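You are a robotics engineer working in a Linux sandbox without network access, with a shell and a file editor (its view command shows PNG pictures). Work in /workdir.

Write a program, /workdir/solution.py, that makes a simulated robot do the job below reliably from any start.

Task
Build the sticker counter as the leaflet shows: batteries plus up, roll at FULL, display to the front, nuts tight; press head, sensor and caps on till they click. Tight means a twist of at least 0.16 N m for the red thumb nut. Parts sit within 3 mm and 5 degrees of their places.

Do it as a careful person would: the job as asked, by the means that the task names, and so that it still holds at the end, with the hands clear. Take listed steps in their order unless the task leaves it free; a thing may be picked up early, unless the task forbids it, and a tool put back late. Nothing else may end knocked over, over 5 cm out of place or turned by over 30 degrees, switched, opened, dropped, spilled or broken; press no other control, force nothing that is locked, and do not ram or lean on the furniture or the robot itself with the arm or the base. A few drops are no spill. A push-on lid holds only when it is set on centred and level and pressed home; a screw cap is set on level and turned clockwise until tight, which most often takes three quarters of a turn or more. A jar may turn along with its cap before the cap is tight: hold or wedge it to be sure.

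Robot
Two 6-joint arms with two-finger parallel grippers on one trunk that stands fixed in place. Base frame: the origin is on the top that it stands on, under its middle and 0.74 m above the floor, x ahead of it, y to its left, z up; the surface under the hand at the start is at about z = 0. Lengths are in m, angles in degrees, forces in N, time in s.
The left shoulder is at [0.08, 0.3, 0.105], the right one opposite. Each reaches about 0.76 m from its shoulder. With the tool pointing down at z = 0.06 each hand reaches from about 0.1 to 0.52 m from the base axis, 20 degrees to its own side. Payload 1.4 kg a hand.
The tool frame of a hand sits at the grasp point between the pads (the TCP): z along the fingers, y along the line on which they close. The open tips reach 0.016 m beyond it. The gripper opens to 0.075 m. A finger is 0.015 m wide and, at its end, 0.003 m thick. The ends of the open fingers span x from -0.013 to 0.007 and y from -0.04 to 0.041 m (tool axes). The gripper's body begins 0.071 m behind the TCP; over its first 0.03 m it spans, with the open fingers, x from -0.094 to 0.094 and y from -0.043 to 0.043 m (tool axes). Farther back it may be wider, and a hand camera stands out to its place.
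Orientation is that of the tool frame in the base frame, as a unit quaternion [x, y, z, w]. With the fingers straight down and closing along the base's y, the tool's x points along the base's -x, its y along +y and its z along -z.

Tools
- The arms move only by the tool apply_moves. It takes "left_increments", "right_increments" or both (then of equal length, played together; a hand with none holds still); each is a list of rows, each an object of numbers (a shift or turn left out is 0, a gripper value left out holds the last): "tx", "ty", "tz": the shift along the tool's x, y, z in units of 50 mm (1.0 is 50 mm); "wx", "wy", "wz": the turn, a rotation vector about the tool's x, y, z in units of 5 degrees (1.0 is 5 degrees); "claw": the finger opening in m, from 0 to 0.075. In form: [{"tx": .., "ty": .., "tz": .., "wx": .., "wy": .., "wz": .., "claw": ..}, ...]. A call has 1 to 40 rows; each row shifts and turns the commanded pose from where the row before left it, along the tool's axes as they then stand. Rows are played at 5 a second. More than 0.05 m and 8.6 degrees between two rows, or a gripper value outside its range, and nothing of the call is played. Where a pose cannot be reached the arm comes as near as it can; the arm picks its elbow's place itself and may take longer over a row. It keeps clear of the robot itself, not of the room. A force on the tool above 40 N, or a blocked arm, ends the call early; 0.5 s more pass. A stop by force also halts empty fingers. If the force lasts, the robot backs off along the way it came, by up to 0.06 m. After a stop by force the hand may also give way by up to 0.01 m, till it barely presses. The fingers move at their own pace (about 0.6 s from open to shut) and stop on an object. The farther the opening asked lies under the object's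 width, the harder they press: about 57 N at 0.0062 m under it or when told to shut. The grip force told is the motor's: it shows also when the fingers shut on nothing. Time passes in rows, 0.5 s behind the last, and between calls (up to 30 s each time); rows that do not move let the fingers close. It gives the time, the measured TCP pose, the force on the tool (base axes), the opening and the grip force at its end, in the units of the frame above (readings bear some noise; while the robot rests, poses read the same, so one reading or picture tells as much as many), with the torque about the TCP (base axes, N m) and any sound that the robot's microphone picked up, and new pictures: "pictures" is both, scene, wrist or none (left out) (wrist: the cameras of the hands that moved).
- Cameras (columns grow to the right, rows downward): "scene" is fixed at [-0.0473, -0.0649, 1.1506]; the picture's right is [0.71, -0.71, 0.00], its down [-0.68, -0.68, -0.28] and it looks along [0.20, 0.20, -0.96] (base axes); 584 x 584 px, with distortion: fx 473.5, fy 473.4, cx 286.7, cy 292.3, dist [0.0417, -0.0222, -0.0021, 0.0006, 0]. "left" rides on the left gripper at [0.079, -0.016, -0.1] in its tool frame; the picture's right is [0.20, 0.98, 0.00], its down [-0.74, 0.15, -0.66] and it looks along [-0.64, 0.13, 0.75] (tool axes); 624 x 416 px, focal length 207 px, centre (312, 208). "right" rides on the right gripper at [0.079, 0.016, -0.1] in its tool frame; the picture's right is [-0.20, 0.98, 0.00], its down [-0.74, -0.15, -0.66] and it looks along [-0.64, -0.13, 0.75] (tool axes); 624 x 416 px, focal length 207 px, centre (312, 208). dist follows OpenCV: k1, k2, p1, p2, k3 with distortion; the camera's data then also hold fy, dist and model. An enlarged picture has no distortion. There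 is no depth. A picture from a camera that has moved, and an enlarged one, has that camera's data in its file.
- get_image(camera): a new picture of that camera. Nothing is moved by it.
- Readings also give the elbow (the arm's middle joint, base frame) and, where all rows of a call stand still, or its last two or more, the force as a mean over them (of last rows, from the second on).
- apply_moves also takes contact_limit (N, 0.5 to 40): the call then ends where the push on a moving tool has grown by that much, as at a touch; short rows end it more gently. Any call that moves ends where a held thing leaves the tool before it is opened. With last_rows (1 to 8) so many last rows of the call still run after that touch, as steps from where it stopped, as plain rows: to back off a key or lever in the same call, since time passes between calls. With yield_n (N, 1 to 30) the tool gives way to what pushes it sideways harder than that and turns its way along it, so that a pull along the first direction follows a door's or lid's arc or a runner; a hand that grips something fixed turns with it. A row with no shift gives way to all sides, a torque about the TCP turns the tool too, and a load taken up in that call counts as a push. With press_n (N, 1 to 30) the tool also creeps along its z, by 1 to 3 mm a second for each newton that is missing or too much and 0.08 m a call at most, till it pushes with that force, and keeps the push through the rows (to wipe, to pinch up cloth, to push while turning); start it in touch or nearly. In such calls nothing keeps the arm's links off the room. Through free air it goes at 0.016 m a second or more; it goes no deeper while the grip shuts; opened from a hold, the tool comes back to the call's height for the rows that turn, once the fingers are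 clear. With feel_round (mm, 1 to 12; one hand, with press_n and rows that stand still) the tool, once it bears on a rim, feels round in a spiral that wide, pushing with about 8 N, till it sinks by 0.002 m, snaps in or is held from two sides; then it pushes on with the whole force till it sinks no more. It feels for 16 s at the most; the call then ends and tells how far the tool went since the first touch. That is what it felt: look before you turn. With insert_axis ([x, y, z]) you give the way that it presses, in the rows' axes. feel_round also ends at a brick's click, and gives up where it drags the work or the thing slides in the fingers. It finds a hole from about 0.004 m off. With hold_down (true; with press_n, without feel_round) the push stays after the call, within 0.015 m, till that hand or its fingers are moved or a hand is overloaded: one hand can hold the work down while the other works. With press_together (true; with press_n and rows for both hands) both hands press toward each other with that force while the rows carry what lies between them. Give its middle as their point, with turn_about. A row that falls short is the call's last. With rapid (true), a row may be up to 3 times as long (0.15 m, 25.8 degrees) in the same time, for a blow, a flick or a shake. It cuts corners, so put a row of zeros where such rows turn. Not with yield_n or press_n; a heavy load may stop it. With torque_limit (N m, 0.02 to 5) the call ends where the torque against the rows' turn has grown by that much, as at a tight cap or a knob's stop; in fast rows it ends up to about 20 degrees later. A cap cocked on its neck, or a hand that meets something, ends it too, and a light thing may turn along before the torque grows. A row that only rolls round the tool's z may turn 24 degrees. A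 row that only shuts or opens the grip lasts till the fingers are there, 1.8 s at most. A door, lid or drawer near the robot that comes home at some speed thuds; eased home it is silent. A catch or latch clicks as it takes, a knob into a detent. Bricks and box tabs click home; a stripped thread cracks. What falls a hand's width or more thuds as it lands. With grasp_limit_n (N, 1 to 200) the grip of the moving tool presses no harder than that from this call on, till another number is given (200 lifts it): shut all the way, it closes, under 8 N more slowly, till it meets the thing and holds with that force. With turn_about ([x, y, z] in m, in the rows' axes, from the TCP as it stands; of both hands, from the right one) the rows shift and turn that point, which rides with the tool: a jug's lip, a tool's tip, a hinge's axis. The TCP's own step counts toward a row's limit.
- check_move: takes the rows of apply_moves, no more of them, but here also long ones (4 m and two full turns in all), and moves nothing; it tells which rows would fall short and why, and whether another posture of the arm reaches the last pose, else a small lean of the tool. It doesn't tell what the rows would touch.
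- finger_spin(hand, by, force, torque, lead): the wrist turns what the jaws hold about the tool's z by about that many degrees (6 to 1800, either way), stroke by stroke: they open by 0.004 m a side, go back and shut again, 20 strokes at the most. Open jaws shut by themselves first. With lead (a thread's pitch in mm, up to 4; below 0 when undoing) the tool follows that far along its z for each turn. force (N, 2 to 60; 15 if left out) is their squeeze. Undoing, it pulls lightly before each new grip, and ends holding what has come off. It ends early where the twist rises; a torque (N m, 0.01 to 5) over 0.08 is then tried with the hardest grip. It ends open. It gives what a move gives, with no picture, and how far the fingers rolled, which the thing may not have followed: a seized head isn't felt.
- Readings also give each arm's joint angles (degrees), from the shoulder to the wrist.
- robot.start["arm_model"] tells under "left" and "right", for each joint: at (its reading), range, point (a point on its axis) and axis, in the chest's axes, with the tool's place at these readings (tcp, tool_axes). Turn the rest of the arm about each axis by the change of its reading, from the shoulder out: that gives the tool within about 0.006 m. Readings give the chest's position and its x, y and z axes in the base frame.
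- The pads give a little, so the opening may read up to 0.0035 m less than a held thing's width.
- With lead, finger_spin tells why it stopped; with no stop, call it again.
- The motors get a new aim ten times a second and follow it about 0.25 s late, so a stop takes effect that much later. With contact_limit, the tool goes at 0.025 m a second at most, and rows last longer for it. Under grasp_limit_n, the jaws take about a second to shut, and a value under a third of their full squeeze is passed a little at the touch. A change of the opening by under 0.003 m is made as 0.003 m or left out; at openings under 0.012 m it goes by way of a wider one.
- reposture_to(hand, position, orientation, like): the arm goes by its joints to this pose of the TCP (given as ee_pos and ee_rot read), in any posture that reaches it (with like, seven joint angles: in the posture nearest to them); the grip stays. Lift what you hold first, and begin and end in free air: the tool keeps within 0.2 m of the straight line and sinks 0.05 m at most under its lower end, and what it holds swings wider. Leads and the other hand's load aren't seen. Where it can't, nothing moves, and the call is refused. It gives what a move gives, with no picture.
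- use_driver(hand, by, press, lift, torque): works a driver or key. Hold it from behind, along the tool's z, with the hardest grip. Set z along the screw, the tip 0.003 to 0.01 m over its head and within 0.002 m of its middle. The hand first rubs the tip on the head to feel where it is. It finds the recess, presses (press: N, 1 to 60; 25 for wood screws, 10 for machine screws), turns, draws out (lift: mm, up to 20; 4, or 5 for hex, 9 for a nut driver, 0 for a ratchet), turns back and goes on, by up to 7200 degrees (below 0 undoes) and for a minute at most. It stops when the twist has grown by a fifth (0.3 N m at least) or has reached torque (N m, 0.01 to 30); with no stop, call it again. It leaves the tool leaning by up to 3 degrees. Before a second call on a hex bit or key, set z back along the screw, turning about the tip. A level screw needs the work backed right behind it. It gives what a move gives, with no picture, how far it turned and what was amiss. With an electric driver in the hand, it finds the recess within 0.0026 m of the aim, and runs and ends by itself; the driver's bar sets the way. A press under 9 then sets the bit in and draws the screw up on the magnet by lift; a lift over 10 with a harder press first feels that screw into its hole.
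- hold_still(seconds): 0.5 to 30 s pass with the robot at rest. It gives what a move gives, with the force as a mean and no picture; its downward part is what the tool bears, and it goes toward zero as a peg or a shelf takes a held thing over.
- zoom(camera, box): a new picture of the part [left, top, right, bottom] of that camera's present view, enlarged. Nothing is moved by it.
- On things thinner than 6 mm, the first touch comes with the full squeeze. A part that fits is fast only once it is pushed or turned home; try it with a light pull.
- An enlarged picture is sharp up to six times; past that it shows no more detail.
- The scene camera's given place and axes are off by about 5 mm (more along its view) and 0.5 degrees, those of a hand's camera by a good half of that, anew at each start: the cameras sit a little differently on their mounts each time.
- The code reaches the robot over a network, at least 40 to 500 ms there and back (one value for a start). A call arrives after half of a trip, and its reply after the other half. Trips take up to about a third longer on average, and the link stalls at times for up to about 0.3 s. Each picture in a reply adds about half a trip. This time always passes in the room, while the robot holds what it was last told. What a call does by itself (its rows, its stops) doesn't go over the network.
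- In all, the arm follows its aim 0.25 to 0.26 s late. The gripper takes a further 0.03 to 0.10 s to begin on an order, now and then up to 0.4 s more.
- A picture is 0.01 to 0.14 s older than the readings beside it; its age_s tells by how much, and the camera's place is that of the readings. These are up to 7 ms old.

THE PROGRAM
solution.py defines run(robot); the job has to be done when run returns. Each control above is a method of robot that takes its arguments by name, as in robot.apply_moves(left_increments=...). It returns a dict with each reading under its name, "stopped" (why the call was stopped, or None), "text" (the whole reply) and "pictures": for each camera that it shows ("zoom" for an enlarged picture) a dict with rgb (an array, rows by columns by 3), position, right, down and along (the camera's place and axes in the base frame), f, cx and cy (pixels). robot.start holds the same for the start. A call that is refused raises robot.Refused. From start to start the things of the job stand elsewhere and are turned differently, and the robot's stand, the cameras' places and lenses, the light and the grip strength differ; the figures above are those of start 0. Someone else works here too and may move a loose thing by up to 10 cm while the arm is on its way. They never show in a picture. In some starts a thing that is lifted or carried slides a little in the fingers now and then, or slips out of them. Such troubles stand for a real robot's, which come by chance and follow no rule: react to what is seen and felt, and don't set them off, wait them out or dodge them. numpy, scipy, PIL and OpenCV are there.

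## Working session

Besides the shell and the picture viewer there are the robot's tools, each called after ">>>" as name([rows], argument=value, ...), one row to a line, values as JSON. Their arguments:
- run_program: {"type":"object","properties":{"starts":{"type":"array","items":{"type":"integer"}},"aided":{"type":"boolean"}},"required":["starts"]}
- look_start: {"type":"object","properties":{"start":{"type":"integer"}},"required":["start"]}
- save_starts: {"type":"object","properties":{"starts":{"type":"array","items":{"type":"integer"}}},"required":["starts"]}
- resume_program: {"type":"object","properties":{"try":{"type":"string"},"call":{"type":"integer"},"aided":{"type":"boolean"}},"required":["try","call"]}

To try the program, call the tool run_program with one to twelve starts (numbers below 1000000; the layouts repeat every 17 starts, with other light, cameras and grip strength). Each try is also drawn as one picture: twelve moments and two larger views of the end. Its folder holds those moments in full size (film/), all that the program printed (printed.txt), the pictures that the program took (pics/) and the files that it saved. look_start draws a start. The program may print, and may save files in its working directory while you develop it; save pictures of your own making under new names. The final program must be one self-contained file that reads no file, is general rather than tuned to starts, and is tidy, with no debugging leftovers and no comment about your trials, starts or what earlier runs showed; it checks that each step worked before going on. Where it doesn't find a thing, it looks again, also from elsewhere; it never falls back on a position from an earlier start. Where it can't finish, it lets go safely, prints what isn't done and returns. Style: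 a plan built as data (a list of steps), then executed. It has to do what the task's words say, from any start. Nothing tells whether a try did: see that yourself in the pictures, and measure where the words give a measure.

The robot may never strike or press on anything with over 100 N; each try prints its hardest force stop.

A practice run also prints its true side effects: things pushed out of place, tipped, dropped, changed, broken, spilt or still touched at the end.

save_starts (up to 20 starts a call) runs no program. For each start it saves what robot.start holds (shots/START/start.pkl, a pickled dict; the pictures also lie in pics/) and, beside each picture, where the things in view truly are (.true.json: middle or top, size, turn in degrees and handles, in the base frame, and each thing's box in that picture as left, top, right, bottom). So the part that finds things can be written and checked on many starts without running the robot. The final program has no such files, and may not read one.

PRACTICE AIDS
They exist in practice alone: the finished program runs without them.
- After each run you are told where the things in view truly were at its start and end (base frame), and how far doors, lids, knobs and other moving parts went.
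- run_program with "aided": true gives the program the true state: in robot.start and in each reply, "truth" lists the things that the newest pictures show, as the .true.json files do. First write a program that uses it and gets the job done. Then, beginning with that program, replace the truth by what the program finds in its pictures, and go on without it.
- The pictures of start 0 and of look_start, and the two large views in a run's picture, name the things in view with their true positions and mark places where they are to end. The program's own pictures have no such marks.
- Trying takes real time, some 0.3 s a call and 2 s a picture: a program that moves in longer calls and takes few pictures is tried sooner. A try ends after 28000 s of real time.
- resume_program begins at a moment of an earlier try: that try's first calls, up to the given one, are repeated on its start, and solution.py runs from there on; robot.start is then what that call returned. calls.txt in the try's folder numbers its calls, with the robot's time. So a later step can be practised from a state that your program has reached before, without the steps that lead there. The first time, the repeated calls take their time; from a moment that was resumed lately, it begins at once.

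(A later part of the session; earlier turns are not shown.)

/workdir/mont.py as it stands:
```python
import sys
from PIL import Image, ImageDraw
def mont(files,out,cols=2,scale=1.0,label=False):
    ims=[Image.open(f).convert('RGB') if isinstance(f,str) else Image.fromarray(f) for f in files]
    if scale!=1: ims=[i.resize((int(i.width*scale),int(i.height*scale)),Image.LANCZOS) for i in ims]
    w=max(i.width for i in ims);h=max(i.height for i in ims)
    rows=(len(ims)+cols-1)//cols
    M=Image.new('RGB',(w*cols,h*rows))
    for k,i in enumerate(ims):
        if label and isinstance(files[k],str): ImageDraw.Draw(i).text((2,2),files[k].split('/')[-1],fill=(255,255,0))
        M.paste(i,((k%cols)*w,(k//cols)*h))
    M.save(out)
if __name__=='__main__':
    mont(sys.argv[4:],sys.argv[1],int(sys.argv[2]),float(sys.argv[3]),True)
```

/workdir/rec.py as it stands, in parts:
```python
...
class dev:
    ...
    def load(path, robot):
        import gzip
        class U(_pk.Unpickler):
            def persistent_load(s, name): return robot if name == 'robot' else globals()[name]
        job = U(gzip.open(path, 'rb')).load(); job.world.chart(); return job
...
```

```bash
cd /workdir && cat src/j_eyes.py src/l_run.py rec.py
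```

```text
# ---------------------------------------------------------------- looking round

# Where the left hand looks from (x, y, z in m, heading and lean in degrees); the right one mirrors it.
LOOKS = [(0.26, 0.30, 0.16, 75, 0), (0.245, 0.31, 0.15, 110, 0), (0.30, 0.30, 0.155, 20, 0), (0.40, 0.29, 0.16, 15, 15),
         (0.38, 0.17, 0.155, -15, 15), (0.27, 0.24, 0.16, -35, 0), (0.26, 0.07, 0.16, -55, 8), (0.22, 0.20, 0.16, -95, 0)]
PARK = (0.22, 0.31, 0.17, 0, 10)
FIND_ORDER = ("platter", "flange", "roll", "head", "sensor", "nut", "battery", "core", "bush", "cap", "roller")
LIKELY, SURE = 0.33, 0.62  # scores of a part seen from afar


def look_pose(arm, x, y, z, yaw, lean):
    k = SIDE[arm.side]
    return pose(tool_rot(k * yaw * DEG, lean * DEG), (x, k * y, z))


def display_evidence(head, view):
    """Above 0 if the view shows the head's display on its -y face, below 0 if on the other."""
    eye = put(inv(head.T), view.T[:3, 3])
    side = np.sign(eye[1])
    tones = []
    for low, high in ((42, 54), (8, 28)):
        X = put(head.T, grid(np.linspace(-17, 17, 12), [15.5 * side], np.linspace(low, high, 5)) * MM)
        X = X[view.shows(X)]
        if len(X) < 25:
            return 0.0
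        colour = np.log(view.sample(view.project(X)[None])[0] + 4)
        tones.append(np.median(colour[:, 1] - colour[:, 2]))
    sight = eye - [0, 0.0155 * side, 0.048]
    pixels = 0.02 * view.f / norm(sight) * abs(unit(sight)[1])
    note('   display', view.arm.side, side, '%.2f px %.0f' % (tones[0] - tones[1], pixels))
    return -side * np.clip((tones[0] - tones[1] - 0.1) / 0.08, -1, 1) * np.clip((pixels - 4) / 10, 0, 2)


class Eyes:
    """Moves the hands about and keeps the world up to date with what their cameras see."""

    def __init__(self, robot):
        self.arms = [Arm(robot, side) for side in SIDE]
        self.world = World()
        self.mistaken = []

    def travel(self, arm, goal, width=None):
        """Takes a hand to a pose; the other one first gets out of the way."""
        other = next(a for a in self.arms if a is not arm)
        for mover, idle, to, claw in ((other, arm, look_pose(other, *PARK), 0.0), (arm, other, goal, width)):
            if mover is arm or norm(mover.T[:3, 3] - to[:3, 3]) > 0.03:
                joints = route(self.world, mover, to, claw or 0.0, [(IDLE_HAND, idle.T)])
                if not mover.follow(joints, 0.025 if mover.load else 0.04, claw=claw):
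                    raise Setback(f"the {mover.side} arm was stopped on its way")

    def picture(self, arm, around=None):
        view = arm.picture(around)
        view.white = table_colour(view, self.world.screens(), arm.white)
        return view

    def sweep(self):
        """Whole views from all the lookouts."""
        views = []
        for arm in self.arms:
            for look in LOOKS:
                self.travel(arm, look_pose(arm, *look), 0.0)
                views.append(self.picture(arm))
        return views

    def find_mounts(self):
        """Measures where each camera sits on its hand."""
        for arm in self.arms:
            best = (0, arm.kinematics.mount)
            for look in (LOOKS[2], LOOKS[5], LOOKS[0], LOOKS[7]):
                self.travel(arm, look_pose(arm, *look), 0.075)
                view = arm.picture(put(arm.T, grid([0.0], [-0.056, 0.056], [-0.03, 0.025])))
                view.screens = []
                best = max(best, (fit_mount(arm.kinematics, view, arm.width), arm.kinematics.mount), key=lambda b: b[0])
                note('   mount', arm.side, '%.2f' % best[0], (arm.kinematics.mount - arm.kinematics.told_mount)[:3, 3] / MM)
                if best[0] > 0.8:
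                    break
            arm.kinematics.mount = best[1]

    def calibrate(self, views):
        """Finds the base, and with it as the landmark how the arms' readings err."""
        guess = guess_base(views)
        near = [view for view in views if len(outline(BASE, guess, view).X) > 60]
        ways = [(T, [search_base(view, T) for view in near]) for T in (guess, guess @ upright(0, 0, 0, np.pi))]
        T, fits = max(ways, key=lambda way: sum(fit.support * fit.count for fit in way[1]))
        base = Thing("base", T)
        for _ in range(3):
            sightings = [sighting(view.arm.kinematics, view, base, fit, spread(0.1, 0.2))
                         for view, fit in zip(near, fits) if fit.support > 0.5 and fit.count > 50]
            if len({s.kinematics for s in sightings}) < 2:
                raise Setback("the base was not seen with both hands")
            misses = adjust(sightings, 8)
            for view in views:
                view.T = view.arm.kinematics.camera(view)
            near, fits = views, [fit_edges(BASE, base.T, [view], spread(2, 10), (8, 4, 2, 1)) for view in views]
        note('   base', base.T[:2, 3] / MM, heading(base.T) / DEG, ''.join(s.kinematics.side[0] for s in sightings), misses.round())
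        self.world.base = base
        for arm in self.arms:
            own = [view for view in views if view.arm is arm]
            arm.white = np.median([table_colour(view, self.world.screens()) for view in own], 0)
            for view in own:
                view.white = table_colour(view, self.world.screens(), arm.white)

    def survey(self):
        self.find_mounts()
        views = self.sweep()
        self.calibrate(views)
        self.world.learn(views)
        self.take_stock(views)

    def missing(self):
        return [kind for kind in FIND_ORDER for _ in range(KINDS[kind].count - sum(p.kind == kind for p in self.world.parts))]

    def detect(self, views):
        """Adds the missing parts that the views seem to show."""
        world, X = self.world, grid(MAP_X, MAP_Y).reshape(len(MAP_X), len(MAP_Y), 2)
        broad = cv2.erode(np.uint8(fixtures(world.bare)), disc(0.005)) > 0
        for kind in dict.fromkeys(self.missing()):
            chance = ((reach_to(X) < 0.66) & (X[..., 0] > 0) & ~world.footprints(0.004)) * np.where(broad, 0.3, 1.0)
            for place in (place for other, place in self.mistaken if other == kind):
                chance[norm(X - place) < 0.02] = 0
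            guesses = peaks(kind, views, chance, 3 * self.missing().count(kind) + 2)
            for score, T, _ in sorted((appraise(kind, T, views, world.screens()) for T in guesses), key=lambda found: -found[0]):
                if score > LIKELY and kind in self.missing() and chance[cell_of(T[:3, 3])] and not world.footprints(0.004)[cell_of(T[:3, 3])]:
                    world.parts.append(Thing(kind, T, score))
                    note('   found', kind, T[:2, 3] / MM, '%.2f' % score)
        world.chart()

    def look_at(self, place, radius, along=None):
        """A whole and an enlarged view of a place from near by; none if no hand gets there."""
        arm, T = viewpoint(self.world, self.arms, place, along)
        note('   look at', place / MM, arm and arm.side)
        if arm is None:
            return []
        self.travel(arm, T, 0.0)
        views = [self.picture(arm), self.picture(arm, place + radius * grid(*[[-0.8, 0.8]] * 3))]
        self.world.learn(views[:1])
        return views

    def inspect(self, part):
        """Takes a close look at a doubtful part, and forgets it if it isn't there."""
        views = self.look_at(put(part.T, UP * part.height / 2), part.radius + 0.035)
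        score, T, _ = appraise(part.kind, part.T, views[1:], self.world.screens([part]), 0.015)
        note('   inspect', part.kind, part.T[:2, 3] / MM, '%.2f -> %.2f' % (part.score, score), (T - part.T)[:2, 3] / MM)
        if score > 0.5:
            part.T, part.score = T, 1.0
        else:
            self.forget(part)
        return views

    def forget(self, part):
        self.world.parts.remove(part)
        self.mistaken.append((part.kind, part.T[:2, 3]))

    def take_stock(self, views, hint=None):
        """Looks round till all parts are found: first near the hint, then wherever the table isn't known to be bare."""
        world, X = self.world, grid(MAP_X, MAP_Y).reshape(len(MAP_X), len(MAP_Y), 2)
        fresh = (reach_to(X) < 0.62) & (reach_to(X) > 0.1) & (X[..., 0] > 0.02)
        for _ in range(16):
            self.detect(views)
            doubtful = [part for part in world.loose() if part.score < SURE]
            if not doubtful and not self.missing():
                break
            for part in doubtful:
                views += self.inspect(part)
            if not doubtful:
                odd = ~world.bare & (cv2.dilate(np.uint8(world.bare), disc(0.025)) > 0)
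                interest = fresh * (0.02 + odd) * (1.02 - world.seen) ** 2
                interest = cv2.GaussianBlur(interest * np.where(fixtures(world.bare), 0.1, 1), (0, 0), 0.015 / CELL) * fresh
                place = X[np.unravel_index(interest.argmax(), interest.shape)]
                fresh &= norm(X - place) > 0.08
                views += self.look_at(np.r_[place, 0.02], 0.08)
        for head in world.loose("head"):
            self.find_display(head, views)

    def find_display(self, head, views):
        """Turns the head's frame so that its display is on the -y face."""
        evidence = sum(display_evidence(head, view) for view in views)
        if abs(evidence) < 1:
            evidence += sum(display_evidence(head, view) for view in self.look_at(put(head.T, UP * 0.04), 0.05, head.T[:3, 1]))
        if evidence < 0:
            head.T = head.T @ upright(0, 0, 0, np.pi)
        note('   head', head.T[:2, 3] / MM, heading(head.T) / DEG, 'evidence %.1f' % evidence)


def run(robot):
    job = dev.resume(robot) or Job(robot)
    if job.world.base is None:
        job.survey()
    for step in PLAN[job.__dict__.get('done', 0):dev.LAST]:
        dev.save(job, PLAN.index(step))
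        note(step.name.upper())
        for attempt in range(2):
            try:
                job.subject = None
                job.do(step)
                break
            except Setback as e:
                part, world = job.subject, job.world
                arm = next((a for a in job.arms if a.load), None)
                print(step.name, e, len(_LOG)); note('SETBACK', e, arm and (arm.T @ part.grip)[:3, 3] / MM); dev.save(job, 30 + PLAN.index(step))
                if part is None or part.seat is not None: break
                if arm and arm.holds():
                    spot = next(free_spots(world, [arm], part, world.base.T, 1))
                    halt = Stances(world, [arm], part, upright(*spot), lift_of(part.kind), PLAY)
                    k = abs(LEANS - np.arccos(-(part.grip[:3, 2][2])) * np.sign(-part.grip[0, 2])).argmin()
                    job.put_down(arm, tool_at(part.kind, halt.T, halt.yaw[0, 0, k], LEANS[k]))
                    continue
                place = (arm.T @ part.grip if arm else part.T)[:3, 3] * [1, 1, 0] + 0.02 * UP
                if arm: arm.load = None
                world.parts.remove(part)
                views = []
                for along in (None, np.array([1., 0, 0]), np.array([0, 1., 0])):
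                    views += job.look_at(place, 0.11, along)
                job.mistaken = []
                job.detect(views)
                for p in [p for p in world.loose() if p.score < SURE]: job.inspect(p)
                for head in world.loose('head') * (part.kind == 'head'): job.find_display(head, views)
                if part.kind in job.missing():
                    print('lost', part.kind); break
    job.park()
    dev.save(job, dev.LAST)

# ---- development recorder ----
import pickle as _pk, traceback as _tb, time as _time, resource as _res, os as _os
np.set_printoptions(precision=1, suppress=True, linewidth=200)
_LOG = []
_NOTES = []
def _strip(r):
    r = dict(r)
    if 'pictures' in r:
        r['pictures'] = {c: {k: v for k, v in p.items() if k != 'rgb'} for c, p in r['pictures'].items()}
    return r
def note(*a):
    _NOTES.append('[%d] ' % (len(_LOG) + dev.offset) + ' '.join(('%.3g' % x) if isinstance(x, float) else str(x) for x in a))
class _Rec:
    def __init__(s, robot):
        s._r = robot; s.start = robot.start; s.Refused = robot.Refused
    def __getattr__(s, name):
        def call(**kw):
            try:
                r = getattr(s._r, name)(**kw)
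            except s._r.Refused as e:
                _LOG.append((name, kw, 'REFUSED ' + str(e))); note('REFUSED', name, e); raise
            _LOG.append((name, kw, _strip(r)))
            return r
        return call
class _P(_pk.Pickler):
    def persistent_id(s, o):
        if isinstance(o, _Rec): return 'robot'
        if isinstance(o, type) and globals().get(o.__name__) is o and o.__module__ == __name__: return o.__name__
class dev:
    offset = 0; shown = 0; LAST = 20; STATE = None
    def show(view, things):
        im = np.ascontiguousarray(view.rgb.astype(np.uint8)[..., ::-1])
        for i, (m, T) in enumerate(things):
            for u in outline(m, T, view, 6, things[:i] + things[i + 1:]).uv: cv2.circle(im, tuple(np.round(u * 16).astype(int)), 12, [(255, 0, 255), (0, 255, 0), (255, 255, 0)][i % 3], -1, cv2.LINE_AA, 4)
        dev.shown += 1; cv2.imwrite('s%04d_%03d.jpg' % (len(_LOG) + dev.offset, dev.shown), im[::-1, ::-1])
    def save(job, k):
        job.done = k; job.calls = len(_LOG) + dev.offset; room, job.world.room = job.world.room, None
        import gzip
        with gzip.open('state%02d.pkl' % k, 'wb', 1) as f: _P(f).dump(job)
        job.world.room = room; note('state', k, 'cpu %.0f mem %d' % (_time.process_time(), _res.getrusage(0).ru_maxrss / 1000))
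    def load(path, robot):
        import gzip
        class U(_pk.Unpickler):
            def persistent_load(s, name): return robot if name == 'robot' else globals()[name]
        job = U(gzip.open(path, 'rb')).load(); job.world.chart(); return job
    def resume(robot):
        for path in (dev.STATE or '').split():
            job = dev.load('/workdir/' + path, robot)
            if all(norm(a.read[:3, 3] - robot.start[a.side + '_ee_pos']) < .002 for a in job.arms): dev.offset = job.calls; return job
        assert robot.start['t'] < 1, 'no state fits'
_run = run
def run(robot):
    try:
        _run(_Rec(robot))
    except Exception:
        note(_tb.format_exc()); print('CRASH', _tb.format_exc()[-70:])
    finally:
        _pk.dump((_strip(robot.start), _LOG), open('rec.pkl', 'wb'))
        open('notes.txt', 'w').write('\n'.join(_NOTES) + '\n')
```

```bash
cd /workdir && cat src/k_job.py; cat lib.py
```

```text
# ---------------------------------------------------------------- the job

# at: the place on the base; gates: the heights of the part's foot at which it has to pass something; seat: that at
# which it is home (all mm); finish: what is left to do there.
Step = namedtuple("Step", "name kind at gates seat finish")
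PLAN = (
    [Step(f"battery {k + 1}", "battery", at, (45.6,), 20.5, "set") for k, at in enumerate(CELLS)]
    + [Step("sensor", "sensor", SOCKET, (29.5,), 20, "click"), Step("head", "head", HOLDER, (71, 45.6), 20, "click")]
    + [Step(f"bush {k + 1}", "bush", at, (100, 85.3), 20, "set") for k, at in enumerate(SPINDLES)]
    + [Step(f"platter {k + 1}", "platter", at, (100, 85.3), 32, "set") for k, at in enumerate(SPINDLES)]
    + [Step("full roll", "roll", SPINDLES[0], (100, 68), 36, "set"), Step("empty core", "core", SPINDLES[1], (100, 68), 36, "set")]
    + [Step(f"flange {k + 1}", "flange", at, (100, 85.3), 70, "set") for k, at in enumerate(SPINDLES)]
    + [Step(f"nut {k + 1}", "nut", at, (100,), 85, "tighten") for k, at in enumerate(SPINDLES)]
    + [Step(f"roller {k + 1}", "roller", at, (78,), 34, "set") for k, at in enumerate(PINS)]
    + [Step(f"cap {k + 1}", "cap", at, (78,), 70, "click") for k, at in enumerate(PINS)]
)
HOVER = 8 * MM
PITCH, TIGHT = 1.3, 0.25  # the nuts' thread (mm a turn) and the twist to which they are turned (N m)


def on_axis(step, height, spin=0.0):
    """The pose on the base of a step's part with its foot at a height (mm)."""
    return upright(*np.multiply([*step.at, height], MM), spin)


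def rise_of(step):
    """How far the hand goes straight up from a part that it has fitted."""
    return max((step.gates[0] - step.seat) * MM + HOVER, lift_of(step.kind))


class Job(Eyes):
    def __init__(self, robot):
        super().__init__(robot)
        self.fitted = {}
        self.subject = None

    def choose(self, step):
        """The loose part for a step, so that it and its like travel least."""
        parts = self.world.loose(step.kind)
        goals = [(self.world.base.T @ on_axis(s, s.seat))[:3, 3] for s in PLAN[PLAN.index(step):] if s.kind == step.kind]
        if not parts:
            raise Setback(f"no {step.kind} was found")
        return min(itertools.permutations(parts), key=lambda row: sum(norm(p.T[:3, 3] - g) ** 2 for p, g in zip(row, goals)))[0]

    def pick(self, part, carry):
        arm, lift, opening = carry.arm, lift_of(part.kind) * UP, min(carry.width + PLAY, 0.075)
        turn = carry.yaw_from - heading(part.T)
        self.travel(arm, shifted(tool_at(part.kind, part.T, carry.yaw_from, carry.lean), lift), opening)
        view = self.picture(arm, part.box(0.012))
        seen = observe(part.kind, part.T, view, 0.01, self.world.screens([part]))
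        note('   hover', '%.2f sup %.2f' % (seen.score, seen.fit.support), (seen.fit.T - part.T)[:3, 3] / MM, untwist(inv(part.T) @ seen.fit.T)[:3] / DEG)
        dev.show(view, [(part.model, seen.fit.T)])
        if seen.score < 0.3:
            raise Setback(f"the {part.kind} is not where it was")
        T = upright(*seen.fit.T[:3, 3], heading(seen.fit.T))
        grasp = tool_at(part.kind, T, heading(T) + turn, carry.lean)
        arm.move(shifted(grasp, lift))
        if not arm.move(shifted(grasp, 2 * MM * UP), contact_limit=6):
            arm.move(shifted(grasp, lift))
            raise Setback(f"the fingers met something on their way to the {part.kind}")
        arm.settle(grasp[:3, 3], 0.8 * MM)
        before = arm.T
        arm.grip(0.0, grasp_limit_n=GRASPS[part.kind].force)
        note('   gripped', arm.width / MM, 'moved', (arm.T - before)[:3, 3] / MM, 'F', arm.force)
        if abs(arm.width - carry.width + 0.001) > 0.004:
            arm.grip(opening)
            arm.move(shifted(grasp, lift))
            raise Setback(f"the fingers missed the {part.kind}")
        part.grip, part.width, arm.load = inv(arm.T) @ T, arm.width, part
        part.grip[1, 3] -= put(inv(arm.T), put(T, UP * GRASPS[part.kind].tip * MM))[1]
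        arm.shift(lift)
        arm.recentre()

    def measure_load(self, arm, view):
        """Finds how the part sits in the fingers; it may have slid there."""
        part, tool = arm.load, view.T @ inv(arm.kinematics.mount)
        A = adjoint(pose(None, -PINCH) @ part.grip)
        prior = A.T @ spread([0.4, 1.5, 0.6], [2.5, 0.6, 2]) @ A + spread([99, 99, 99 if part.kind in BOXES else 0.01], 99)
        fit = None
        for slides in (grid([0, -2, 2], [0], [0, -2, 2]), grid([-8, -5, -2, 2, 5, 8], [0], [-2, 1, 4, 7, 10])):
            fits = [fit_edges(part.model, tool @ shifted(part.grip, by), [view], prior, (3, 2, 1), spacing=4) for by in slides * MM]
            fit = max(fits + [fit] * (fit is not None), key=lambda fit: fit.support)
            if fit.support > 0.6:
                break
        grip = inv(tool) @ fit.T
        note('   in hand', 'sup %.2f n %d' % (fit.support, fit.count), untwist(pose(None, -PINCH) @ grip @ inv(part.grip) @ pose(None, PINCH)) / np.repeat([DEG, MM], 3), len(fits))
        part.grip = grip

    def put_down(self, arm, goal):
        """Stands the held part on the table, with the tool at about the pose goal."""
        part = arm.load
        lift = lift_of(part.kind) * UP
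        self.travel(arm, shifted(goal, lift))
        view = arm.picture(put(arm.T @ part.grip @ inv(part.T), part.box(0.006)))
        self.measure_load(arm, view)
        dev.show(view, [(part.model, arm.T @ part.grip)])
        T = arm.T @ part.grip
        down = upright(*T[:2, 3], 0, heading(T)) @ inv(part.grip)
        arm.move(shifted(down, 8 * MM * UP))
        arm.shift(-16 * MM * UP, 0.002, contact_limit=4)
        note('   down at', (arm.T @ part.grip)[:3, 3] / MM)
        self.let_go(arm, lift)
        part.T = upright(*part.T[:2, 3], 0, heading(part.T))

    def let_go(self, arm, lift):
        part = arm.load
        arm.ease()
        part.T, part.grip, arm.load = arm.T @ part.grip, None, None
        arm.grip(arm.width + RELEASE)
        arm.shift(lift)
        arm.recentre()

    def sight_base(self, views, others=()):
        """The pose of the base in the measure of the hand that took the views."""
        world = self.world
        fit = fit_edges(BASE, world.base.T, views, spread(0.5, 3), (6, 3, 2, 1), world.screens([world.base]) + list(others))
        note('   base', 'sup %.2f n %d' % (fit.support, fit.count), untwist(inv(world.base.T) @ fit.T) / np.repeat([DEG, MM], 3))
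        for view in views: dev.show(view, list(others) + [(BASE, fit.T)])
        if fit.support < 0.45:
            raise Setback("the base is not where it was")
        return fit.T

    def look_down(self, arm):
        """Measures the held part and, in the same view, the base under it."""
        part = arm.load
        held = arm.T @ part.grip
        views = [arm.picture(), arm.picture(np.r_[put(held @ inv(part.T), part.box(0.004)), [held[:3, 3] - 0.035 * UP]])]
        self.measure_load(arm, views[1])
        return self.sight_base(views, [(part.model, arm.T @ part.grip)])

    def lower(self, arm, step, base):
        """Threads the held part through its gates.  Returns the base's pose as last seen and the height (mm) reached."""
        part, gates = arm.load, list(step.gates)
        spin = 0 if part.kind in BOXES else heading(inv(base) @ arm.T @ part.grip)
        home = step.seat + 2 if step.finish == "set" else step.gates[-1] - 3

        def tool(z):
            return base @ on_axis(step, z, spin) @ inv(part.grip)

        def height():
            return put(inv(base), (arm.T @ part.grip)[:3, 3])[2] / MM

        def say(what): off = inv(base @ on_axis(step, 0)) @ arm.T @ part.grip; note('   %s %.1f' % (what, height()), off[:2, 3] / MM, 'tilt', off[:2, 2] / DEG, 'F', arm.force, 'w %.1f' % (arm.width / MM))
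        arm.move(tool(gates[0] + 3))
        for k in range(12):
            last = len(gates) == 1
            if last and k < 2 and height() > gates[0]:
                base = self.look_down(arm)
            arm.settle(tool(gates[0] + 2.5)[:3, 3], 0.5 * MM if last else 1.0 * MM)
            say('over')
            way = ((step.seat - 6 if last else gates[1] + 2.5) - height()) * MM * base[:3, 2]
            if arm.shift(way, 0.002, contact_limit=5) and not last:
                gates.pop(0)
                continue
            say('stopped at')
            if height() > home:
                base = self.look_down(arm)
                say('seen')
            if home < height() < gates[0] - 1.5:
                arm.press(10, 4)
                arm.ease()
                say('pushed to')
            elif home < height() and k % 4 == 3:
                arm.press(10, 3, feel_round=9)
                arm.ease()
                say('felt to')
            if height() <= home:
                return base, height()
            gates = [gate for gate in gates if gate < height() + 4] or [height()]
            gates[0] = min(gates[0], height())
            arm.move(tool(gates[0] + 2.5))
        arm.move(tool(step.gates[0] + 12), contact_limit=15)
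        raise Setback(f"the {part.kind} did not go in")

    def click(self, arm, step):
        """Presses the held part on till it clicks."""
        for _ in range(3):
            if "snap" in arm.sounds:
                return
            arm.press(28, 10)
            arm.ease()
        if "snap" not in arm.sounds:
            arm.shift(rise_of(step) * UP)
            raise Setback(f"the {step.kind} did not click")

    def height_of(self, arm, step, base, guess):
        """The height (mm) at which a picture shows a step's part, near the guess."""
        part = self.fitted[step]
        T = base @ on_axis(step, guess)
        view = self.picture(arm, put(T @ inv(part.T), part.box(0.012)))
        others = self.world.screens([part])
        prior = spread([0.3, 0.3, 1 if part.kind in BOXES else 0.01], [0.8, 0.8, 3])
        fit = max((fit_edges(part.model, shifted(T, by * MM * UP), [view], prior, (3, 2, 1), others, 4) for by in (0, -3, 3)),
                  key=lambda fit: fit.support)
        colour = match(part.kind, fit.T, np.zeros((1, 3)), view, others)[0][0]
        note('   placed', 'sup %.2f n %d col %.2f' % (fit.support, fit.count, colour), put(inv(base @ on_axis(step, step.seat)), fit.T[:3, 3]) / MM)
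        dev.show(view, [(part.model, fit.T)])
        return put(inv(base), fit.T[:3, 3])[2] / MM

    def insert(self, step, carry):
        arm, part = carry.arm, carry.arm.load
        hover = (step.gates[0] - step.seat) * MM + HOVER
        self.travel(arm, shifted(tool_at(part.kind, carry.to, carry.yaw_to, carry.lean), hover * UP))
        arm.sounds = ""
        base, height = self.lower(arm, step, self.look_down(arm))
        if step.finish == "click":
            self.click(arm, step)
        self.let_go(arm, rise_of(step) * UP)
        height = height if step.finish == "tighten" else step.seat
        self.fitted[step], part.seat = part, on_axis(step, height)
        self.world.move_base(upright(*base[:2, 3], 0, heading(base)))
        self.height_of(arm, step, base, height)

    def tighten(self, step):
        """Screws a nut down, stroke by stroke, till the twist stops it twice at its seat."""
        nut, opening = self.fitted[step], width_of("nut", 0) + RELEASE
        arm, lean, yaws = plan_strokes(self.world, self.arms, nut, self.world.base.T @ on_axis(step, step.seat))
        note('   strokes', arm.side, lean / DEG, yaws[[0, -1]] / DEG)
        middle = len(yaws) // 2
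        self.travel(arm, shifted(tool_at("nut", nut.T, yaws[middle], lean), 0.025 * UP), opening)
        base, height, stops = self.sight_base([arm.picture(), arm.picture(nut.box(0.03))]), nut.seat[2, 3] / MM, 0

        def tool(z, yaw):
            return tool_at("nut", base @ on_axis(step, max(z, step.seat)), yaw, lean)

        arm.move(tool(height, yaws[middle]), contact_limit=8)
        reached = middle
        for _ in range(int(30 * np.pi / np.ptp(yaws))):
            height = (height + self.height_of(arm, step, base, height)) / 2
            nut.seat = on_axis(step, height)
            if stops >= 2:
                break
            arm.play([arm.aim_for(tool(height, yaw)) for yaw in yaws[reached::-1]])
            arm.recentre()
            arm.settle(tool(height, yaws[0])[:3, 3], 1.2 * MM)
            arm.grip(0.0, grasp_limit_n=20)
            held = arm.width
            heights = height - PITCH * (yaws[0] - yaws) / (2 * np.pi)
            free = arm.play([arm.aim_for(tool(z - 0.5, yaw)) for z, yaw in zip(heights[1:], yaws[1:])], torque_limit=TIGHT)
            reached = int(abs(wrap(yaws - heading(arm.T) + np.pi)).argmin())
            height, stops = max(heights[reached], step.seat), 0 if free else stops + 1
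            note('   stroke', reached, 'z %.1f w %.1f' % (height, held / MM), (arm.T - tool(height, yaws[reached]))[:3, 3] / MM, arm.force)
            arm.grip(opening)
        arm.play([arm.aim_for(tool(height + 2, yaw)) for yaw in np.linspace(yaws[reached], yaws[middle], abs(reached - middle) + 1)])
        arm.shift(0.028 * UP)
        arm.recentre()
        self.world.move_base(self.world.base.T)
        if stops < 2 or height > step.seat + 1.5:
            raise Setback("the nut is not tight")

    def bring(self, step):
        """Takes a part to its place, by way of the table if one grasp won't do."""
        part = self.subject = self.choose(step)
        for _ in range(4):
            goal = self.world.base.T @ on_axis(step, step.seat)
            carry = plan_carry(self.world, self.arms, part, goal, rise_of(step))
            self.pick(part, carry)
            if carry.to is goal:
                return self.insert(step, carry)
            self.put_down(carry.arm, tool_at(part.kind, carry.to, carry.yaw_to, carry.lean))
        raise Setback(f"the {part.kind} can't be brought to its place")

    def do(self, step):
        if step not in self.fitted:
            self.bring(step)
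        if step.finish == "tighten":
            self.tighten(step)

    def park(self):
        for arm in self.arms:
            self.travel(arm, look_pose(arm, *PARK), 0.0)
# loads the parts in src/ into one namespace for offline work
import glob as _g
from dev import *
class dev:
    show=staticmethod(lambda *a:0)
def note(*a):
    if 'heard' not in str(a[0]): print(*[('%.3g' % x) if isinstance(x, float) else x for x in a])
for _f in sorted(_g.glob('/workdir/src/[a-y]_*.py')): exec(compile(open(_f).read(),_f,'exec'))
from mont import mont
def draw(view,model,T,sc=1,col=(255,0,0),im=None,px=4,others=()):
    im=cv2.resize(view.rgb.astype(np.uint8),None,fx=sc,fy=sc,interpolation=cv2.INTER_CUBIC) if im is None else im
    for u in outline(model,T,view,px,others).uv: cv2.circle(im,tuple(np.round(((u+.5)*sc-.5)*16).astype(int)),10,col,-1,cv2.LINE_AA,4)
    return im
import gzip
def state(path):
    class U(pickle.Unpickler):
        def persistent_load(s,name): return None if name=='robot' else globals()[name]
    job=U(gzip.open(path,'rb')).load();return job
def views_of(d,job,first=0):
    """call number -> view, as the program had it"""
    st,log=load(d,False);A={a.side:a for a in job.arms};V={}
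    for a in job.arms: a.take(st)
    for i,(n,kw,r) in enumerate(log):
        if isinstance(r,str): continue
        if 'left_ee_pos' in r:
            for a in job.arms: a.take(r)
        if n in('zoom','get_image') and kw['camera'] in A and i+1>=first:
            a=A[kw['camera']];p=list(r['pictures'].values())[0];v=View(dict(p,rgb=rd(p['file'])));v.arm=a;v.read=a.read;v.T=a.kinematics.camera(v);v.screens=[(hand_screen(a.width),inv(a.kinematics.mount))];v.tool=v.T@inv(a.kinematics.mount);v.width=a.width
            V[i+1]=v
    return V,log
def up(im): return np.ascontiguousarray(im[::-1,::-1])
U6=np.repeat([DEG,MM],3)

def cases(pattern,tag):
    """recorded close-range measurements, with the world as it was"""
    for d in sorted(glob.glob('/workdir/runs/'+pattern)):
        job=state(d+'/state00.pkl');A={a.side:a for a in job.arms};w=job.world
        for c in pickle.load(open(d+'/close.pkl','rb')):
            if c['tag']!=tag: continue
            w.base.T=c['base'];w.parts=[]
            for kind,T,seat,grip in c['parts']: p=Thing(kind,T);p.seat=seat;p.grip=grip;w.parts.append(p)
            c['part']=w.parts[c['subject']] if c['subject'] is not None else None
            def make(x):
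                a=A[x['side']];v=View(dict(x['pic'],rgb=rd('/workdir/'+x['pic']['file'])));v.arm=a;a.read=v.read=x['read'];a.width=x['width'];v.T=a.kinematics.camera(v)
                v.screens=[(hand_screen(a.width),inv(a.kinematics.mount))];v.white=table_colour(v,w.screens(),a.white);return v
            c['id']='%s:%d'%(d.split('start')[1],c['views'][-1]['call']);c['get']=lambda c=c:[make(x) for x in c['views']]
            yield c,job
```

View /workdir/start0/pics/000_scene.png

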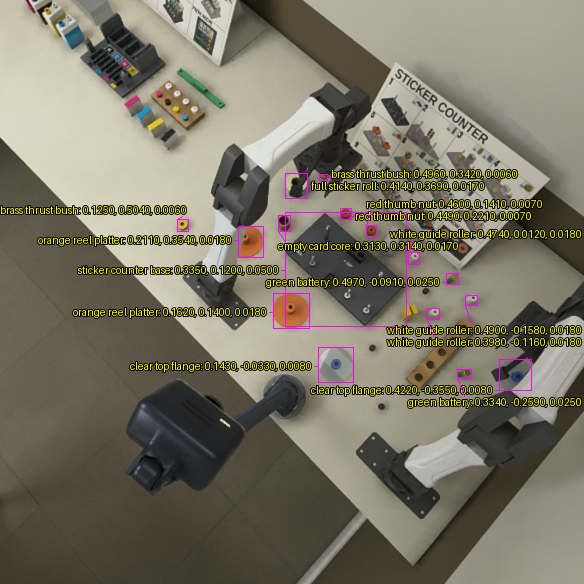

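```bash
cd /workdir && cat n.sh dev.py st.py; ls runs; ls runs/017_start17 | head -30; ls runs/017_start17 | wc -l; sed -n 1,140p runs/017_start17/notes.txt
```

```text
#!/bin/bash
# n.sh RUN FROM_PATTERN: notes, without the routine lines
sed -n "/${2:-state}/,\$p" runs/$1/notes.txt | grep -v "found\|route\|display\|^ \|^Trace\|^$" | sed "s/{'contact_limit': \(.\)}/cl\1/; s/np.float64//g; s/  */ /g; s/\[ /[/g" | grep -v "force on the tool changed\|settled\|state " | sed "s,.insert_axis.: [^]]*],,; s,\[[0-9. ]\{30\,\}\]$,," | cut -c1-${W:-210}
import pickle,glob,os,json,numpy as np,cv2
np.set_printoptions(precision=2,suppress=True,linewidth=200)
def rd(f): return cv2.imread(f)[...,::-1].copy()
def load(d,pics=True):
    """start, calls of a recorded try, with the pictures put back"""
    start,log=pickle.load(open(d+'/rec.pkl','rb'))
    files=sorted(glob.glob(d+'/pics/*.png'),key=lambda f:int(os.path.basename(f).split('_')[0]))
    first=[f for f in files if os.path.basename(f).startswith('000')];files=[f for f in files if f not in first]
    for c,p in start.get('pictures',{}).items():
        if os.path.exists(f'{d}/pics/000_{c}.png'): p['file']=f'{d}/pics/000_{c}.png';p['rgb']=rd(p['file'])
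    n=sum(len(r.get('pictures',{})) for _,_,r in log if isinstance(r,dict));files=files[len(files)-n:] if n else []
    for name,kw,r in log:
        if isinstance(r,dict):
            for c,p in r.get('pictures',{}).items():
                f=next(f for f in files if f.endswith(c+'.png'));files.remove(f);p['file']=f
                if pics: p['rgb']=rd(f)
    return start,log
class Replay:
    class Refused(Exception): pass
    class End(BaseException): pass
    def __init__(s,d,stop=None): s.start,s.log=load(d,False);s.i=0;s.stop=stop or len(s.log)
    def __getattr__(s,name):
        def call(**kw):
            if s.i>=s.stop: raise s.End()
            n,k,r=s.log[s.i];s.i+=1
            if n!=name: raise s.End(f'call {s.i}: {n} recorded, {name} asked')
            if isinstance(r,str): raise s.Refused(r)
            r=dict(r);r['pictures']={c:dict(p,rgb=rd(p['file'])) for c,p in r.get('pictures',{}).items()}
            return r
        return call
def truth(s):
    a={}
    for c in ['scene','left','right']:
        for x in json.load(open(f'/workdir/shots/{s%17}/pics/000_{c}.true.json'))['things']: a[(x['name'],tuple(x['centre']))]=x
    return list(a.values())
import sys,glob,re,collections,numpy as np
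np.set_printoptions(precision=2,suppress=True,linewidth=220)
S=collections.defaultdict(lambda:collections.defaultdict(list))
def nums(l): return [float(x) for x in re.findall(r'-?\d+\.?\d*(?:e[-+]?\d+)?',l.split('] ',1)[1])]
for f in sorted(glob.glob(f'runs/{sys.argv[1]}_*/notes.txt')):
    kind=None
    for l in open(f):
        m=re.match(r'\[\d+\] ([A-Z ]+?)( \d)?$',l.strip())
        if m: kind=m.group(1).split()[-1].lower();S[kind]['pecks'].append(0);continue
        if kind is None or '] ' not in l: continue
        w=l.split()
        if len(w)<3: continue
        if w[1]=='stopped' and w[2]=='at': S[kind]['pecks'][-1]+=1
        elif w[1]=='hover': S[kind]['hover'].append(nums(l)[0]);S[kind]['hsup'].append(nums(l)[1]);S[kind]['hz'].append(nums(l)[4])
        elif w[1]=='in': S[kind]['hand'].append(nums(l)[0])
        elif w[1]=='base' and w[2]=='sup': S[kind]['base'].append(nums(l)[0])
        elif w[1]=='placed': x=nums(l);S[kind]['psup'].append(x[0]);S[kind]['pcol'].append(x[2]);S[kind]['pz'].append(x[5])
        elif w[1]=='gripped': S[kind]['w'].append(nums(l)[0])
keys=sys.argv[2].split(',') if len(sys.argv)>2 else None
for kind,d in S.items():
    print(kind,'pecks',''.join('%x'%min(p,15) for p in d['pecks']),' '.join(f"{k} {np.min(v):.2g}/{np.percentile(v,15):.2g}/{np.median(v):.2g}/{np.max(v):.3g}" for k,v in d.items() if k!='pecks' and v and (not keys or k in keys)))
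002_start0
003_start0
004_start2
004_start8
005_start12
005_start16
005_start4
005_start5
006_start0
006_start1
006_start10
006_start11
006_start14
006_start15
006_start2
006_start3
006_start6
006_start7
006_start8
006_start9
007_start0
008_start0
009_start0
010_start0
011_start1
011_start2
011_start3
011_start6
012_start2
012_start3
012_start6
013_start6
014_start6
015_start6
016_start6
017_start17
017_start18
017_start19
017_start21
017_start22
017_start24
017_start25
017_start26
017_start29
017_start33
018_start1
calls.txt
close.pkl
film
film.png
notes.txt
pics
printed.txt
rec.pkl
s0049_001.jpg
s0058_002.jpg
s0065_003.jpg
s0075_004.jpg
s0075_005.jpg
s0078_006.jpg
s0078_007.jpg
s0088_008.jpg
s0091_009.jpg
s0098_010.jpg
s0105_011.jpg
s0115_012.jpg
s0115_013.jpg
s0118_014.jpg
s0118_015.jpg
s0127_016.jpg
s0127_017.jpg
s0130_018.jpg
s0130_019.jpg
s0136_020.jpg
s0139_021.jpg
s0149_022.jpg
197
[0]    route 0 short -2.0 ends 14.4 40.0 least 14.4
[1]    route 0 short -2.0 ends 19.1 39.0 least 19.1
[3]    mount left 0.95 [-0.5  0.9  2.6]
[3]    route 0 short -15.0 ends 40.0 40.0 least 40.0
[4]    route 0 short -14.0 ends 40.0 39.0 least 39.0
[6]    mount right 0.52 [-0.6 -1.7  1.8]
[6]    route 0 short -13.4 ends 38.4 40.0 least 38.4
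[8]    mount right 0.94 [-0.5 -1.9  1.9]
[8]    route 0 short -15.0 ends 40.0 40.0 least 40.0
[9]    route 0 short -15.0 ends 40.0 40.0 least 40.0
[11]    route 0 short -9.0 ends 40.0 34.0 least 34.0
[13]    route 0 short -8.6 ends 33.6 39.0 least 33.6
[15]    route 0 short -13.3 ends 38.3 40.0 least 38.3
[17]    route 0 short -12.9 ends 40.0 37.9 least 37.9
[19]    route 0 short -12.8 ends 37.8 40.0 least 37.8
[21]    route 0 short -15.0 ends 40.0 40.0 least 40.0
[23]    route 0 short -15.0 ends 40.0 40.0 least 40.0
[25]    route 0 short -15.0 ends 40.0 40.0 least 40.0
[26]    route 0 short -15.0 ends 40.0 40.0 least 40.0
[28]    route 0 short -9.0 ends 40.0 34.0 least 34.0
[30]    route 0 short -8.4 ends 33.4 39.0 least 33.4
[32]    route 0 short -14.8 ends 40.0 40.0 least 39.8
[34]    route 0 short -12.9 ends 40.0 37.9 least 37.9
[36]    route 0 short -13.0 ends 38.0 40.0 least 38.0
[38]    route 0 short -15.0 ends 40.0 40.0 least 40.0
[40]    route 0 short -15.0 ends 40.0 40.0 least 40.0
[42]    base [335.3 119.9] -90.1 lllllrrr [ 7.  2.  2. 12.  4.  1.  1.  4.]
[42]    found platter [162.  140.6] 0.81
[42]    found platter [211.1 354.6] 0.67
[42]    found flange [ 420.1 -354.7] 0.89
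[42]    found flange [142.7 -33.1] 0.88
[42]    found roll [413.1 369.3] 0.54
[42]    found sensor [355.2 -72.8] 0.74
[42]    found nut [447.9 220.7] 0.70
[42]    found nut [459. 141.] 0.69
[42]    found battery [ 333.1 -259.1] 0.93
[42]    found battery [495.9 -92.5] 0.93
[42]    found core [312.3 315.3] 0.82
[42]    found bush [494.3 341.6] 0.82
[42]    found bush [123.6 506.5] 0.72
[42]    found cap [233.9 -68.4] 0.90
[42]    found cap [433.4 -67.1] 0.88
[42]    found cap [ 143.8 -176.5] 0.87
[42]    found roller [ 396.8 -116.2] 0.83
[42]    found roller [ 487.  -158.9] 0.81
[42]    found roller [473.2  11.5] 0.80
[42]    look at [413.1 369.3  17. ] left
[42]    route 0 short -15.0 ends 40.0 40.0 least 40.0
[43]    route 0 short -15.0 ends 40.0 40.0 least 40.0
[46]    inspect roll [413.1 369.3] 0.54 -> 0.80 [1.5 2.3]
[46]    found head [460.4  80.1] 0.72
[46]    display left 1 0.24 px 8
[46]    display left 1 0.24 px 10
[46]    display left 1 0.21 px 8
[46]    display left 1 0.18 px 5
[46]    display left 1 0.22 px 8
[46]    display right -1 -0.01 px 5
[46]    display right -1 -0.01 px 4
[46]    head [460.4  80.1] -160 evidence -2.0
[46] state 0 cpu 61 mem 254
[46] BATTERY 1
[46]    direct right 7.9 [27. 15. 45.]
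[46]    chosen right 5.3 [20. 15. 60.] [200.  50.   0.]
[46]    route 0 short -15.0 ends 40.0 40.0 least 40.0
[47]    route 0 short -2.0 ends 40.0 19.8 least 19.8
[49]    hover 0.98 sup 0.73 [2.3 1.3 0.7] [-0.1 -0.2 -0. ]
[54]    settled 3 [ 0.3 -0.3 -0.4] bias [ 0.6 -0.6 -0.6]
[55]    gripped 13.3 moved [1.1 0.  0.2] F [1.1 0.5 3.1]
[56]    route 2 short -2.0 ends 26.3 40.0 least 26.3
[58]    in hand sup 0.85 n 290 [ 0.4 -0.2 -0.2  0.2  0.1  0.8] 9
[60]    down at [200.   48.8   3.9]
[62]    direct left 2.0 [  0. -60.   0.]
[62]    route 0 short -1.1 ends 21.1 40.0 least 21.1
[63]    route 0 short -0.7 ends 40.0 19.6 least 19.6
[65]    hover 0.98 sup 0.67 [-2.3 -5.4  3.4] [-0.2  0.9  0. ]
[70]    settled 3 [-0.3 -0.5 -0.4] bias [ 0.3  0.7 -0.4]
[71]    gripped 13.3 moved [ 0.8  0.2 -0.3] F [-0.7  0.  -0.1]
[72]    route 2 short -2.0 ends 40.0 7.9 least 7.9
[75]    in hand sup 0.80 n 322 [ 0.2 -0.4 -0.   0.4 -0.1 -0.5] 9
[75]    base sup 0.76 n 576 [-0.1 -0.3  0.   0.6 -0.4  0. ]
[78]    in hand sup 0.78 n 322 [ 0.  -0.   0.   0.1 -0.  -0.1] 9
[78]    base sup 0.77 n 603 [-0.2 -0.3  0.1  0.2 -0.1  0.2]
[84]    settled 5 [-0.2  0.6  0.2] bias [-0.6 -0.  -0. ]
[84]    over 47.9 [0.3 0.3] tilt [ 0.4 -0.1] F [ 0.5 -1.1  0. ] w 13.3
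[85]    stopped at 21.0 [ 0. -1.] tilt [ 0.  -0.1] F [-1.5 -1.  -0.6] w 13.3
[88]    placed sup 0.73 n 277 col 0.42 [ 0.  -1.2  1.1]
[88] state 1 cpu 75 mem 256
[88] BATTERY 2
[88]    direct right 7.3 [27.  0. 75.]
[88]    chosen right 5.1 [ 0.  0. 60.] [220.   0.   0.]
[88]    route 2 short -2.0 ends 16.8 40.0 least 16.8
[89]    route 0 short -2.0 ends 40.0 19.6 least 19.6
[91]    hover 0.99 sup 0.76 [0.9 0.1 0.2] [-0.4  0.3  0. ]
[94]    settled 1 [ 0.3  0.3 -1.4] bias [ 0.4  0.2 -0.1]
[95]    gripped 13.4 moved [ 0.6  0.1 -0.5] F [-0.1  0.5 -0.2]
[96]    route 2 short -10.1 ends 35.1 37.5 least 35.1
[98]    in hand sup 0.78 n 302 [-0.2  0.2 -0.  -1.3  0.1 -0.1] 9
[100]    down at [221.7   0.3   3.6]
[102]    direct left 2.1 [  0. -60. -90.]
[102]    route 0 short -2.0 ends 19.6 40.0 least 19.6
[103]    route 2 short -2.0 ends 40.0 19.6 least 19.6
[105]    hover 0.98 sup 0.72 [-2.5 -3.2  4. ] [-0.1  0.9  0. ]
[110]    settled 3 [ 0.1  0.5 -1. ] bias [-0.3  1.  -1. ]
[111]    gripped 13.2 moved [ 0.2  0.2 -1.3] F [ 0.7 -1.1  0.5]
[112]    route 2 short -2.0 ends 39.1 8.3 least 8.3
[115]    in hand sup 0.78 n 304 [ 0.6 -0.9 -0.  -0.6 -0.2 -0.9] 9
[115]    base sup 0.70 n 435 [ 0.1 -0.2 -0.  -0.1  1.2  0.9]
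[118]    in hand sup 0.78 n 304 [-0.   0.   0.  -0.1  0.   0.1] 9
[118]    base sup 0.70 n 447 [ 0.1 -0.2 -0.1  0.2  1.3  0.8]
[124]    settled 5 [-0.3  1.   0.2] bias [-0.1  0.4  1.4]
[124]    over 47.9 [1.1 0. ] tilt [-0.1  0.4] F [-0.8 -0.3 -0.1] w 13.2
[125]    stopped at 47.3 [0.1 0.3] tilt [-0.2  0.3] F [0.8 0.1 1. ] w 13.2
[127]    in hand sup 0.77 n 302 [-0.2 -0.  -0.   0.   0.  -0. ] 9
[127]    base sup 0.69 n 447 [ 0.  -0.3 -0.1  0.4  1.1  1.4]
[127]    seen 46.8 [0.  0.6] tilt [-0.1 -0. ] F [0.8 0.1 1. ] w 13.2
[130]    in hand sup 0.77 n 303 [-0.  -0.  -0.   0.1 -0.  -0.1] 9
[130]    base sup 0.69 n 450 [ 0.  -0.3 -0.1  0.5  0.9  1.5]
[132]    settled 2 [-0.1  0.   0.7] bias [-0.2 -0.1  1.1]
[132]    over 47.4 [0.1 0.1] tilt [-0.1 -0. ] F [ 0.9 -1.6  0. ] w 13.2
[133]    stopped at 20.8 [-0.5 -1.2] tilt [-0.1 -0. ] F [-0.3 -0.2  0.9] w 13.2
[136]    placed sup 0.79 n 288 col 0.63 [-1.1 -0.4  1.3]
[136] state 2 cpu 90 mem 256
[136] SENSOR
[136]    direct right 1.6 [ -7.  332.1 179.9]
[136]    route 2 short -2.0 ends 16.5 40.0 least 16.5
[137]    route 0 short -2.0 ends 40.0 17.7 least 17.7
[139]    hover 0.89 sup 0.79 [-0.1 -0.5 -1.1] [ 0.6  0.3 -0.6]
[143]    settled 2 [ 0.2 -0.1 -0.9] bias [-0.9 -0.3 -0.4]
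[144]    gripped 21.2 moved [-0.4 -0.3 -1.2] F [ 1.5 -0.6 -0.3]
[145]    route 2 short -2.0 ends 36.3 8.3 least 8.3
[149]    in hand sup 0.75 n 381 [ 0.3  0.4  0.5  1.5  0.2 -1.7] 9
[149]    base sup 0.77 n 594 [-1.1  0.8  0.  -0.8 -0.6  2.3]
[152]    in hand sup 0.72 n 371 [ 0.1  0.   0.   0.   0.  -0. ] 9
[152]    base sup 0.78 n 596 [-1.1  0.8 -0.1 -0.7 -0.3  2.6]
[154]    settled 2 [-0.4 -0.  -0.6] bias [-1.5  0.  -0.7]
[154]    over 32.6 [-0.1  0.4] tilt [ 0.2 -0.1] F [ 0.3  1.  -1.1] w 21.2
[155]    stopped at 20.9 [-0.4  1.2] tilt [ 0.1 -0.2] F [-0.5 -0.4  0.7] w 21.2
[156]     heard snap
[156]     right {'press_n': 28}  F [-5.4 -0.9 26.5]
[163]    placed sup 0.77 n 434 col 0.87 [ 0.4  0.2 -0.4]
```

```bash
cd /workdir && for r in runs/017_*; do echo "$r grips: $(grep -c gripped $r/notes.txt) $(grep 'state' $r/notes.txt | tail -1)"; grep -n "SETBACK" $r/notes.txt | cut -c1-130; done; python3 - <<'E'
import pickle,collections,re
c=pickle.load(open('runs/018_start1/chk.pkl','rb'))
print(c[0][:5],c[0][5].keys())
k=collections.Counter(re.sub(r'[-\d.]+','#',x[5]['text'])[:260] for x in c)
for t,n in k.most_common(12): print(n,t)
E
cat x2.py
```

```text
runs/017_start17 grips: 23 [742] state 20 cpu 190 mem 267
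294:[349] SETBACK the flange is not where it was None
448:[588] SETBACK the nut is not tight None
runs/017_start18 grips: 22 [762] state 20 cpu 223 mem 266
90:[71] SETBACK no hand can bring the battery to its place None
102:[81] SETBACK no hand can bring the battery to its place None
191:[197] SETBACK there is no clear way None
212:[221] SETBACK the fingers missed the bush None
runs/017_start19 grips: 24 [954] state 20 cpu 202 mem 315
187:[212] SETBACK the battery did not go in [300.9 119.6  53.4]
683:[891] SETBACK the base is not where it was [348.   17.3  87.3]
703:[918] SETBACK the base is not where it was [352.4  23.7  79.3]
runs/017_start21 grips: 6 [179] state 34 cpu 81 mem 245
164:[179] SETBACK the base is not where it was [362.7  93.9  87.6]
runs/017_start22 grips: 8 [261] state 37 cpu 105 mem 252
220:[243] SETBACK the platter is not where it was None
239:[261] SETBACK the platter is not where it was None
runs/017_start24 grips: 18 [750] state 20 cpu 334 mem 346
123:[133] SETBACK the base is not where it was [231.3 -81.   39.1]
146:[163] SETBACK the base is not where it was [230.9 -85.3  33.3]
153:[170] SETBACK no head was found None
197:[215] SETBACK the platter is not where it was None
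528:[661] SETBACK the roller is not where it was None
540:[672] SETBACK the roller is not where it was None
runs/017_start25 grips: 25 [759] state 20 cpu 242 mem 385
427:[539] SETBACK the nut is not tight None
484:[624] SETBACK the nut is not tight None
529:[682] SETBACK no roller was found None
runs/017_start26 grips: 7 [255] state 36 cpu 100 mem 282
163:[177] SETBACK the bush slipped out of the fingers [148.6  28.1  43.5]
211:[236] SETBACK the platter is not where it was None
230:[255] SETBACK the platter is not where it was None
runs/017_start29 grips: 19 [763] state 20 cpu 199 mem 278
210:[238] SETBACK the platter is not where it was None
490:[644] SETBACK the roller is not where it was None
502:[655] SETBACK the roller is not where it was None
516:[666] SETBACK the roller is not where it was None
528:[677] SETBACK the roller is not where it was None
runs/017_start33 grips: 20 [797] state 20 cpu 210 mem 358
123:[123] SETBACK no battery was found None
(0.085, 0.012, 0, 15, 8) dict_keys(['stopped', 'text', 'left hand would fall short', 'pictures'])
272 every row is in reach
52 left hand would fall short: row #, #, #, #, # (row #: the arm would meet the robot's body; short by # m and # degrees; no clear posture reaches the last pose from here; it does with the tool turned by [#, #, #] degrees about the base axes)
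43 left hand would fall short: row #, #, #, # (row #: the arm would meet the robot's body; short by # m and # degrees; no clear posture reaches the last pose from here; it does with the tool turned by [#, #, #] degrees about the base axes)
29 left hand would fall short: row #, #, #, #, #, # (row #: the arm would meet the robot's body; short by # m and # degrees; no clear posture reaches the last pose from here; it does with the tool turned by [#, #, #] degrees about the base axes)
27 left hand would fall short: row #, # (row #: the arm would meet the robot's body; short by # m and # degrees; no clear posture reaches the last pose from here; it does with the tool turned by [#, #, #] degrees about the base axes)
27 left hand would fall short: row #, #, # (row #: the arm would meet the robot's body; short by # m and # degrees; no clear posture reaches the last pose from here; it does with the tool turned by [#, #, #] degrees about the base axes)
19 left hand would fall short: row #, #, #, #, #, #, # (row #: the arm would meet the robot's body; short by # m and # degrees; no clear posture reaches the last pose from here; it does with the tool turned by [#, #, #] degrees about the base axes)
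17 left hand would fall short: row # (row #: the arm would meet the robot's body; short by # m and # degrees; no clear posture reaches the last pose from here; it does with the tool turned by [#, #, #] degrees about the base axes)
11 left hand would fall short: row #, #, #, #, #, #, # (row #: the arm would meet the robot's body; short by # m and # degrees; no clear posture reaches the last pose from here)
7 left hand would fall short: row #, #, #, #, #, # (row #: the arm would meet the robot's body; short by # m and # degrees; no clear posture reaches the last pose from here)
5 left hand would fall short: row # (row #: the arm would meet the robot's body; short by # m and # degrees; another posture of the arm reaches the last pose)
5 left hand would fall short: row #, #, #, #, # (row #: the arm would meet the robot's body; short by # m and # degrees; no clear posture reaches the last pose from here)
def _run(robot):
    arm=Arm(robot,'left');out=[]
    arm.play(line(arm.read,pose(tool_rot(0,0),(.22,.3,.1)),.03),claw=.046)
    for d,z in itertools.product((.085,.1,.115,.135,.16),(.012,.04)):
        for yaw in (0,30,60,90,110,-30,-60,-90,-110):
            for lean in (15,0,-7,-15,-25,-35):
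                T=pose(tool_rot(yaw*DEG,lean*DEG),(.06+d,.3,z))
                if joint_margin(inverse('left',T))<0: continue
                aims=line(arm.read,shifted(T,.04*UP),.02)+line(shifted(T,.04*UP),T,.02)
                rows=[dict(zip(ROW_NAMES,(untwist(inv(a)@b)/ROW_UNITS).tolist())) for a,b in zip([arm.read,*aims],aims)]
                r=robot.check_move(left_increments=rows)
                out.append((d,z,yaw,lean,len(rows),r))
    _pk.dump(out,open('chk.pkl','wb'))
```

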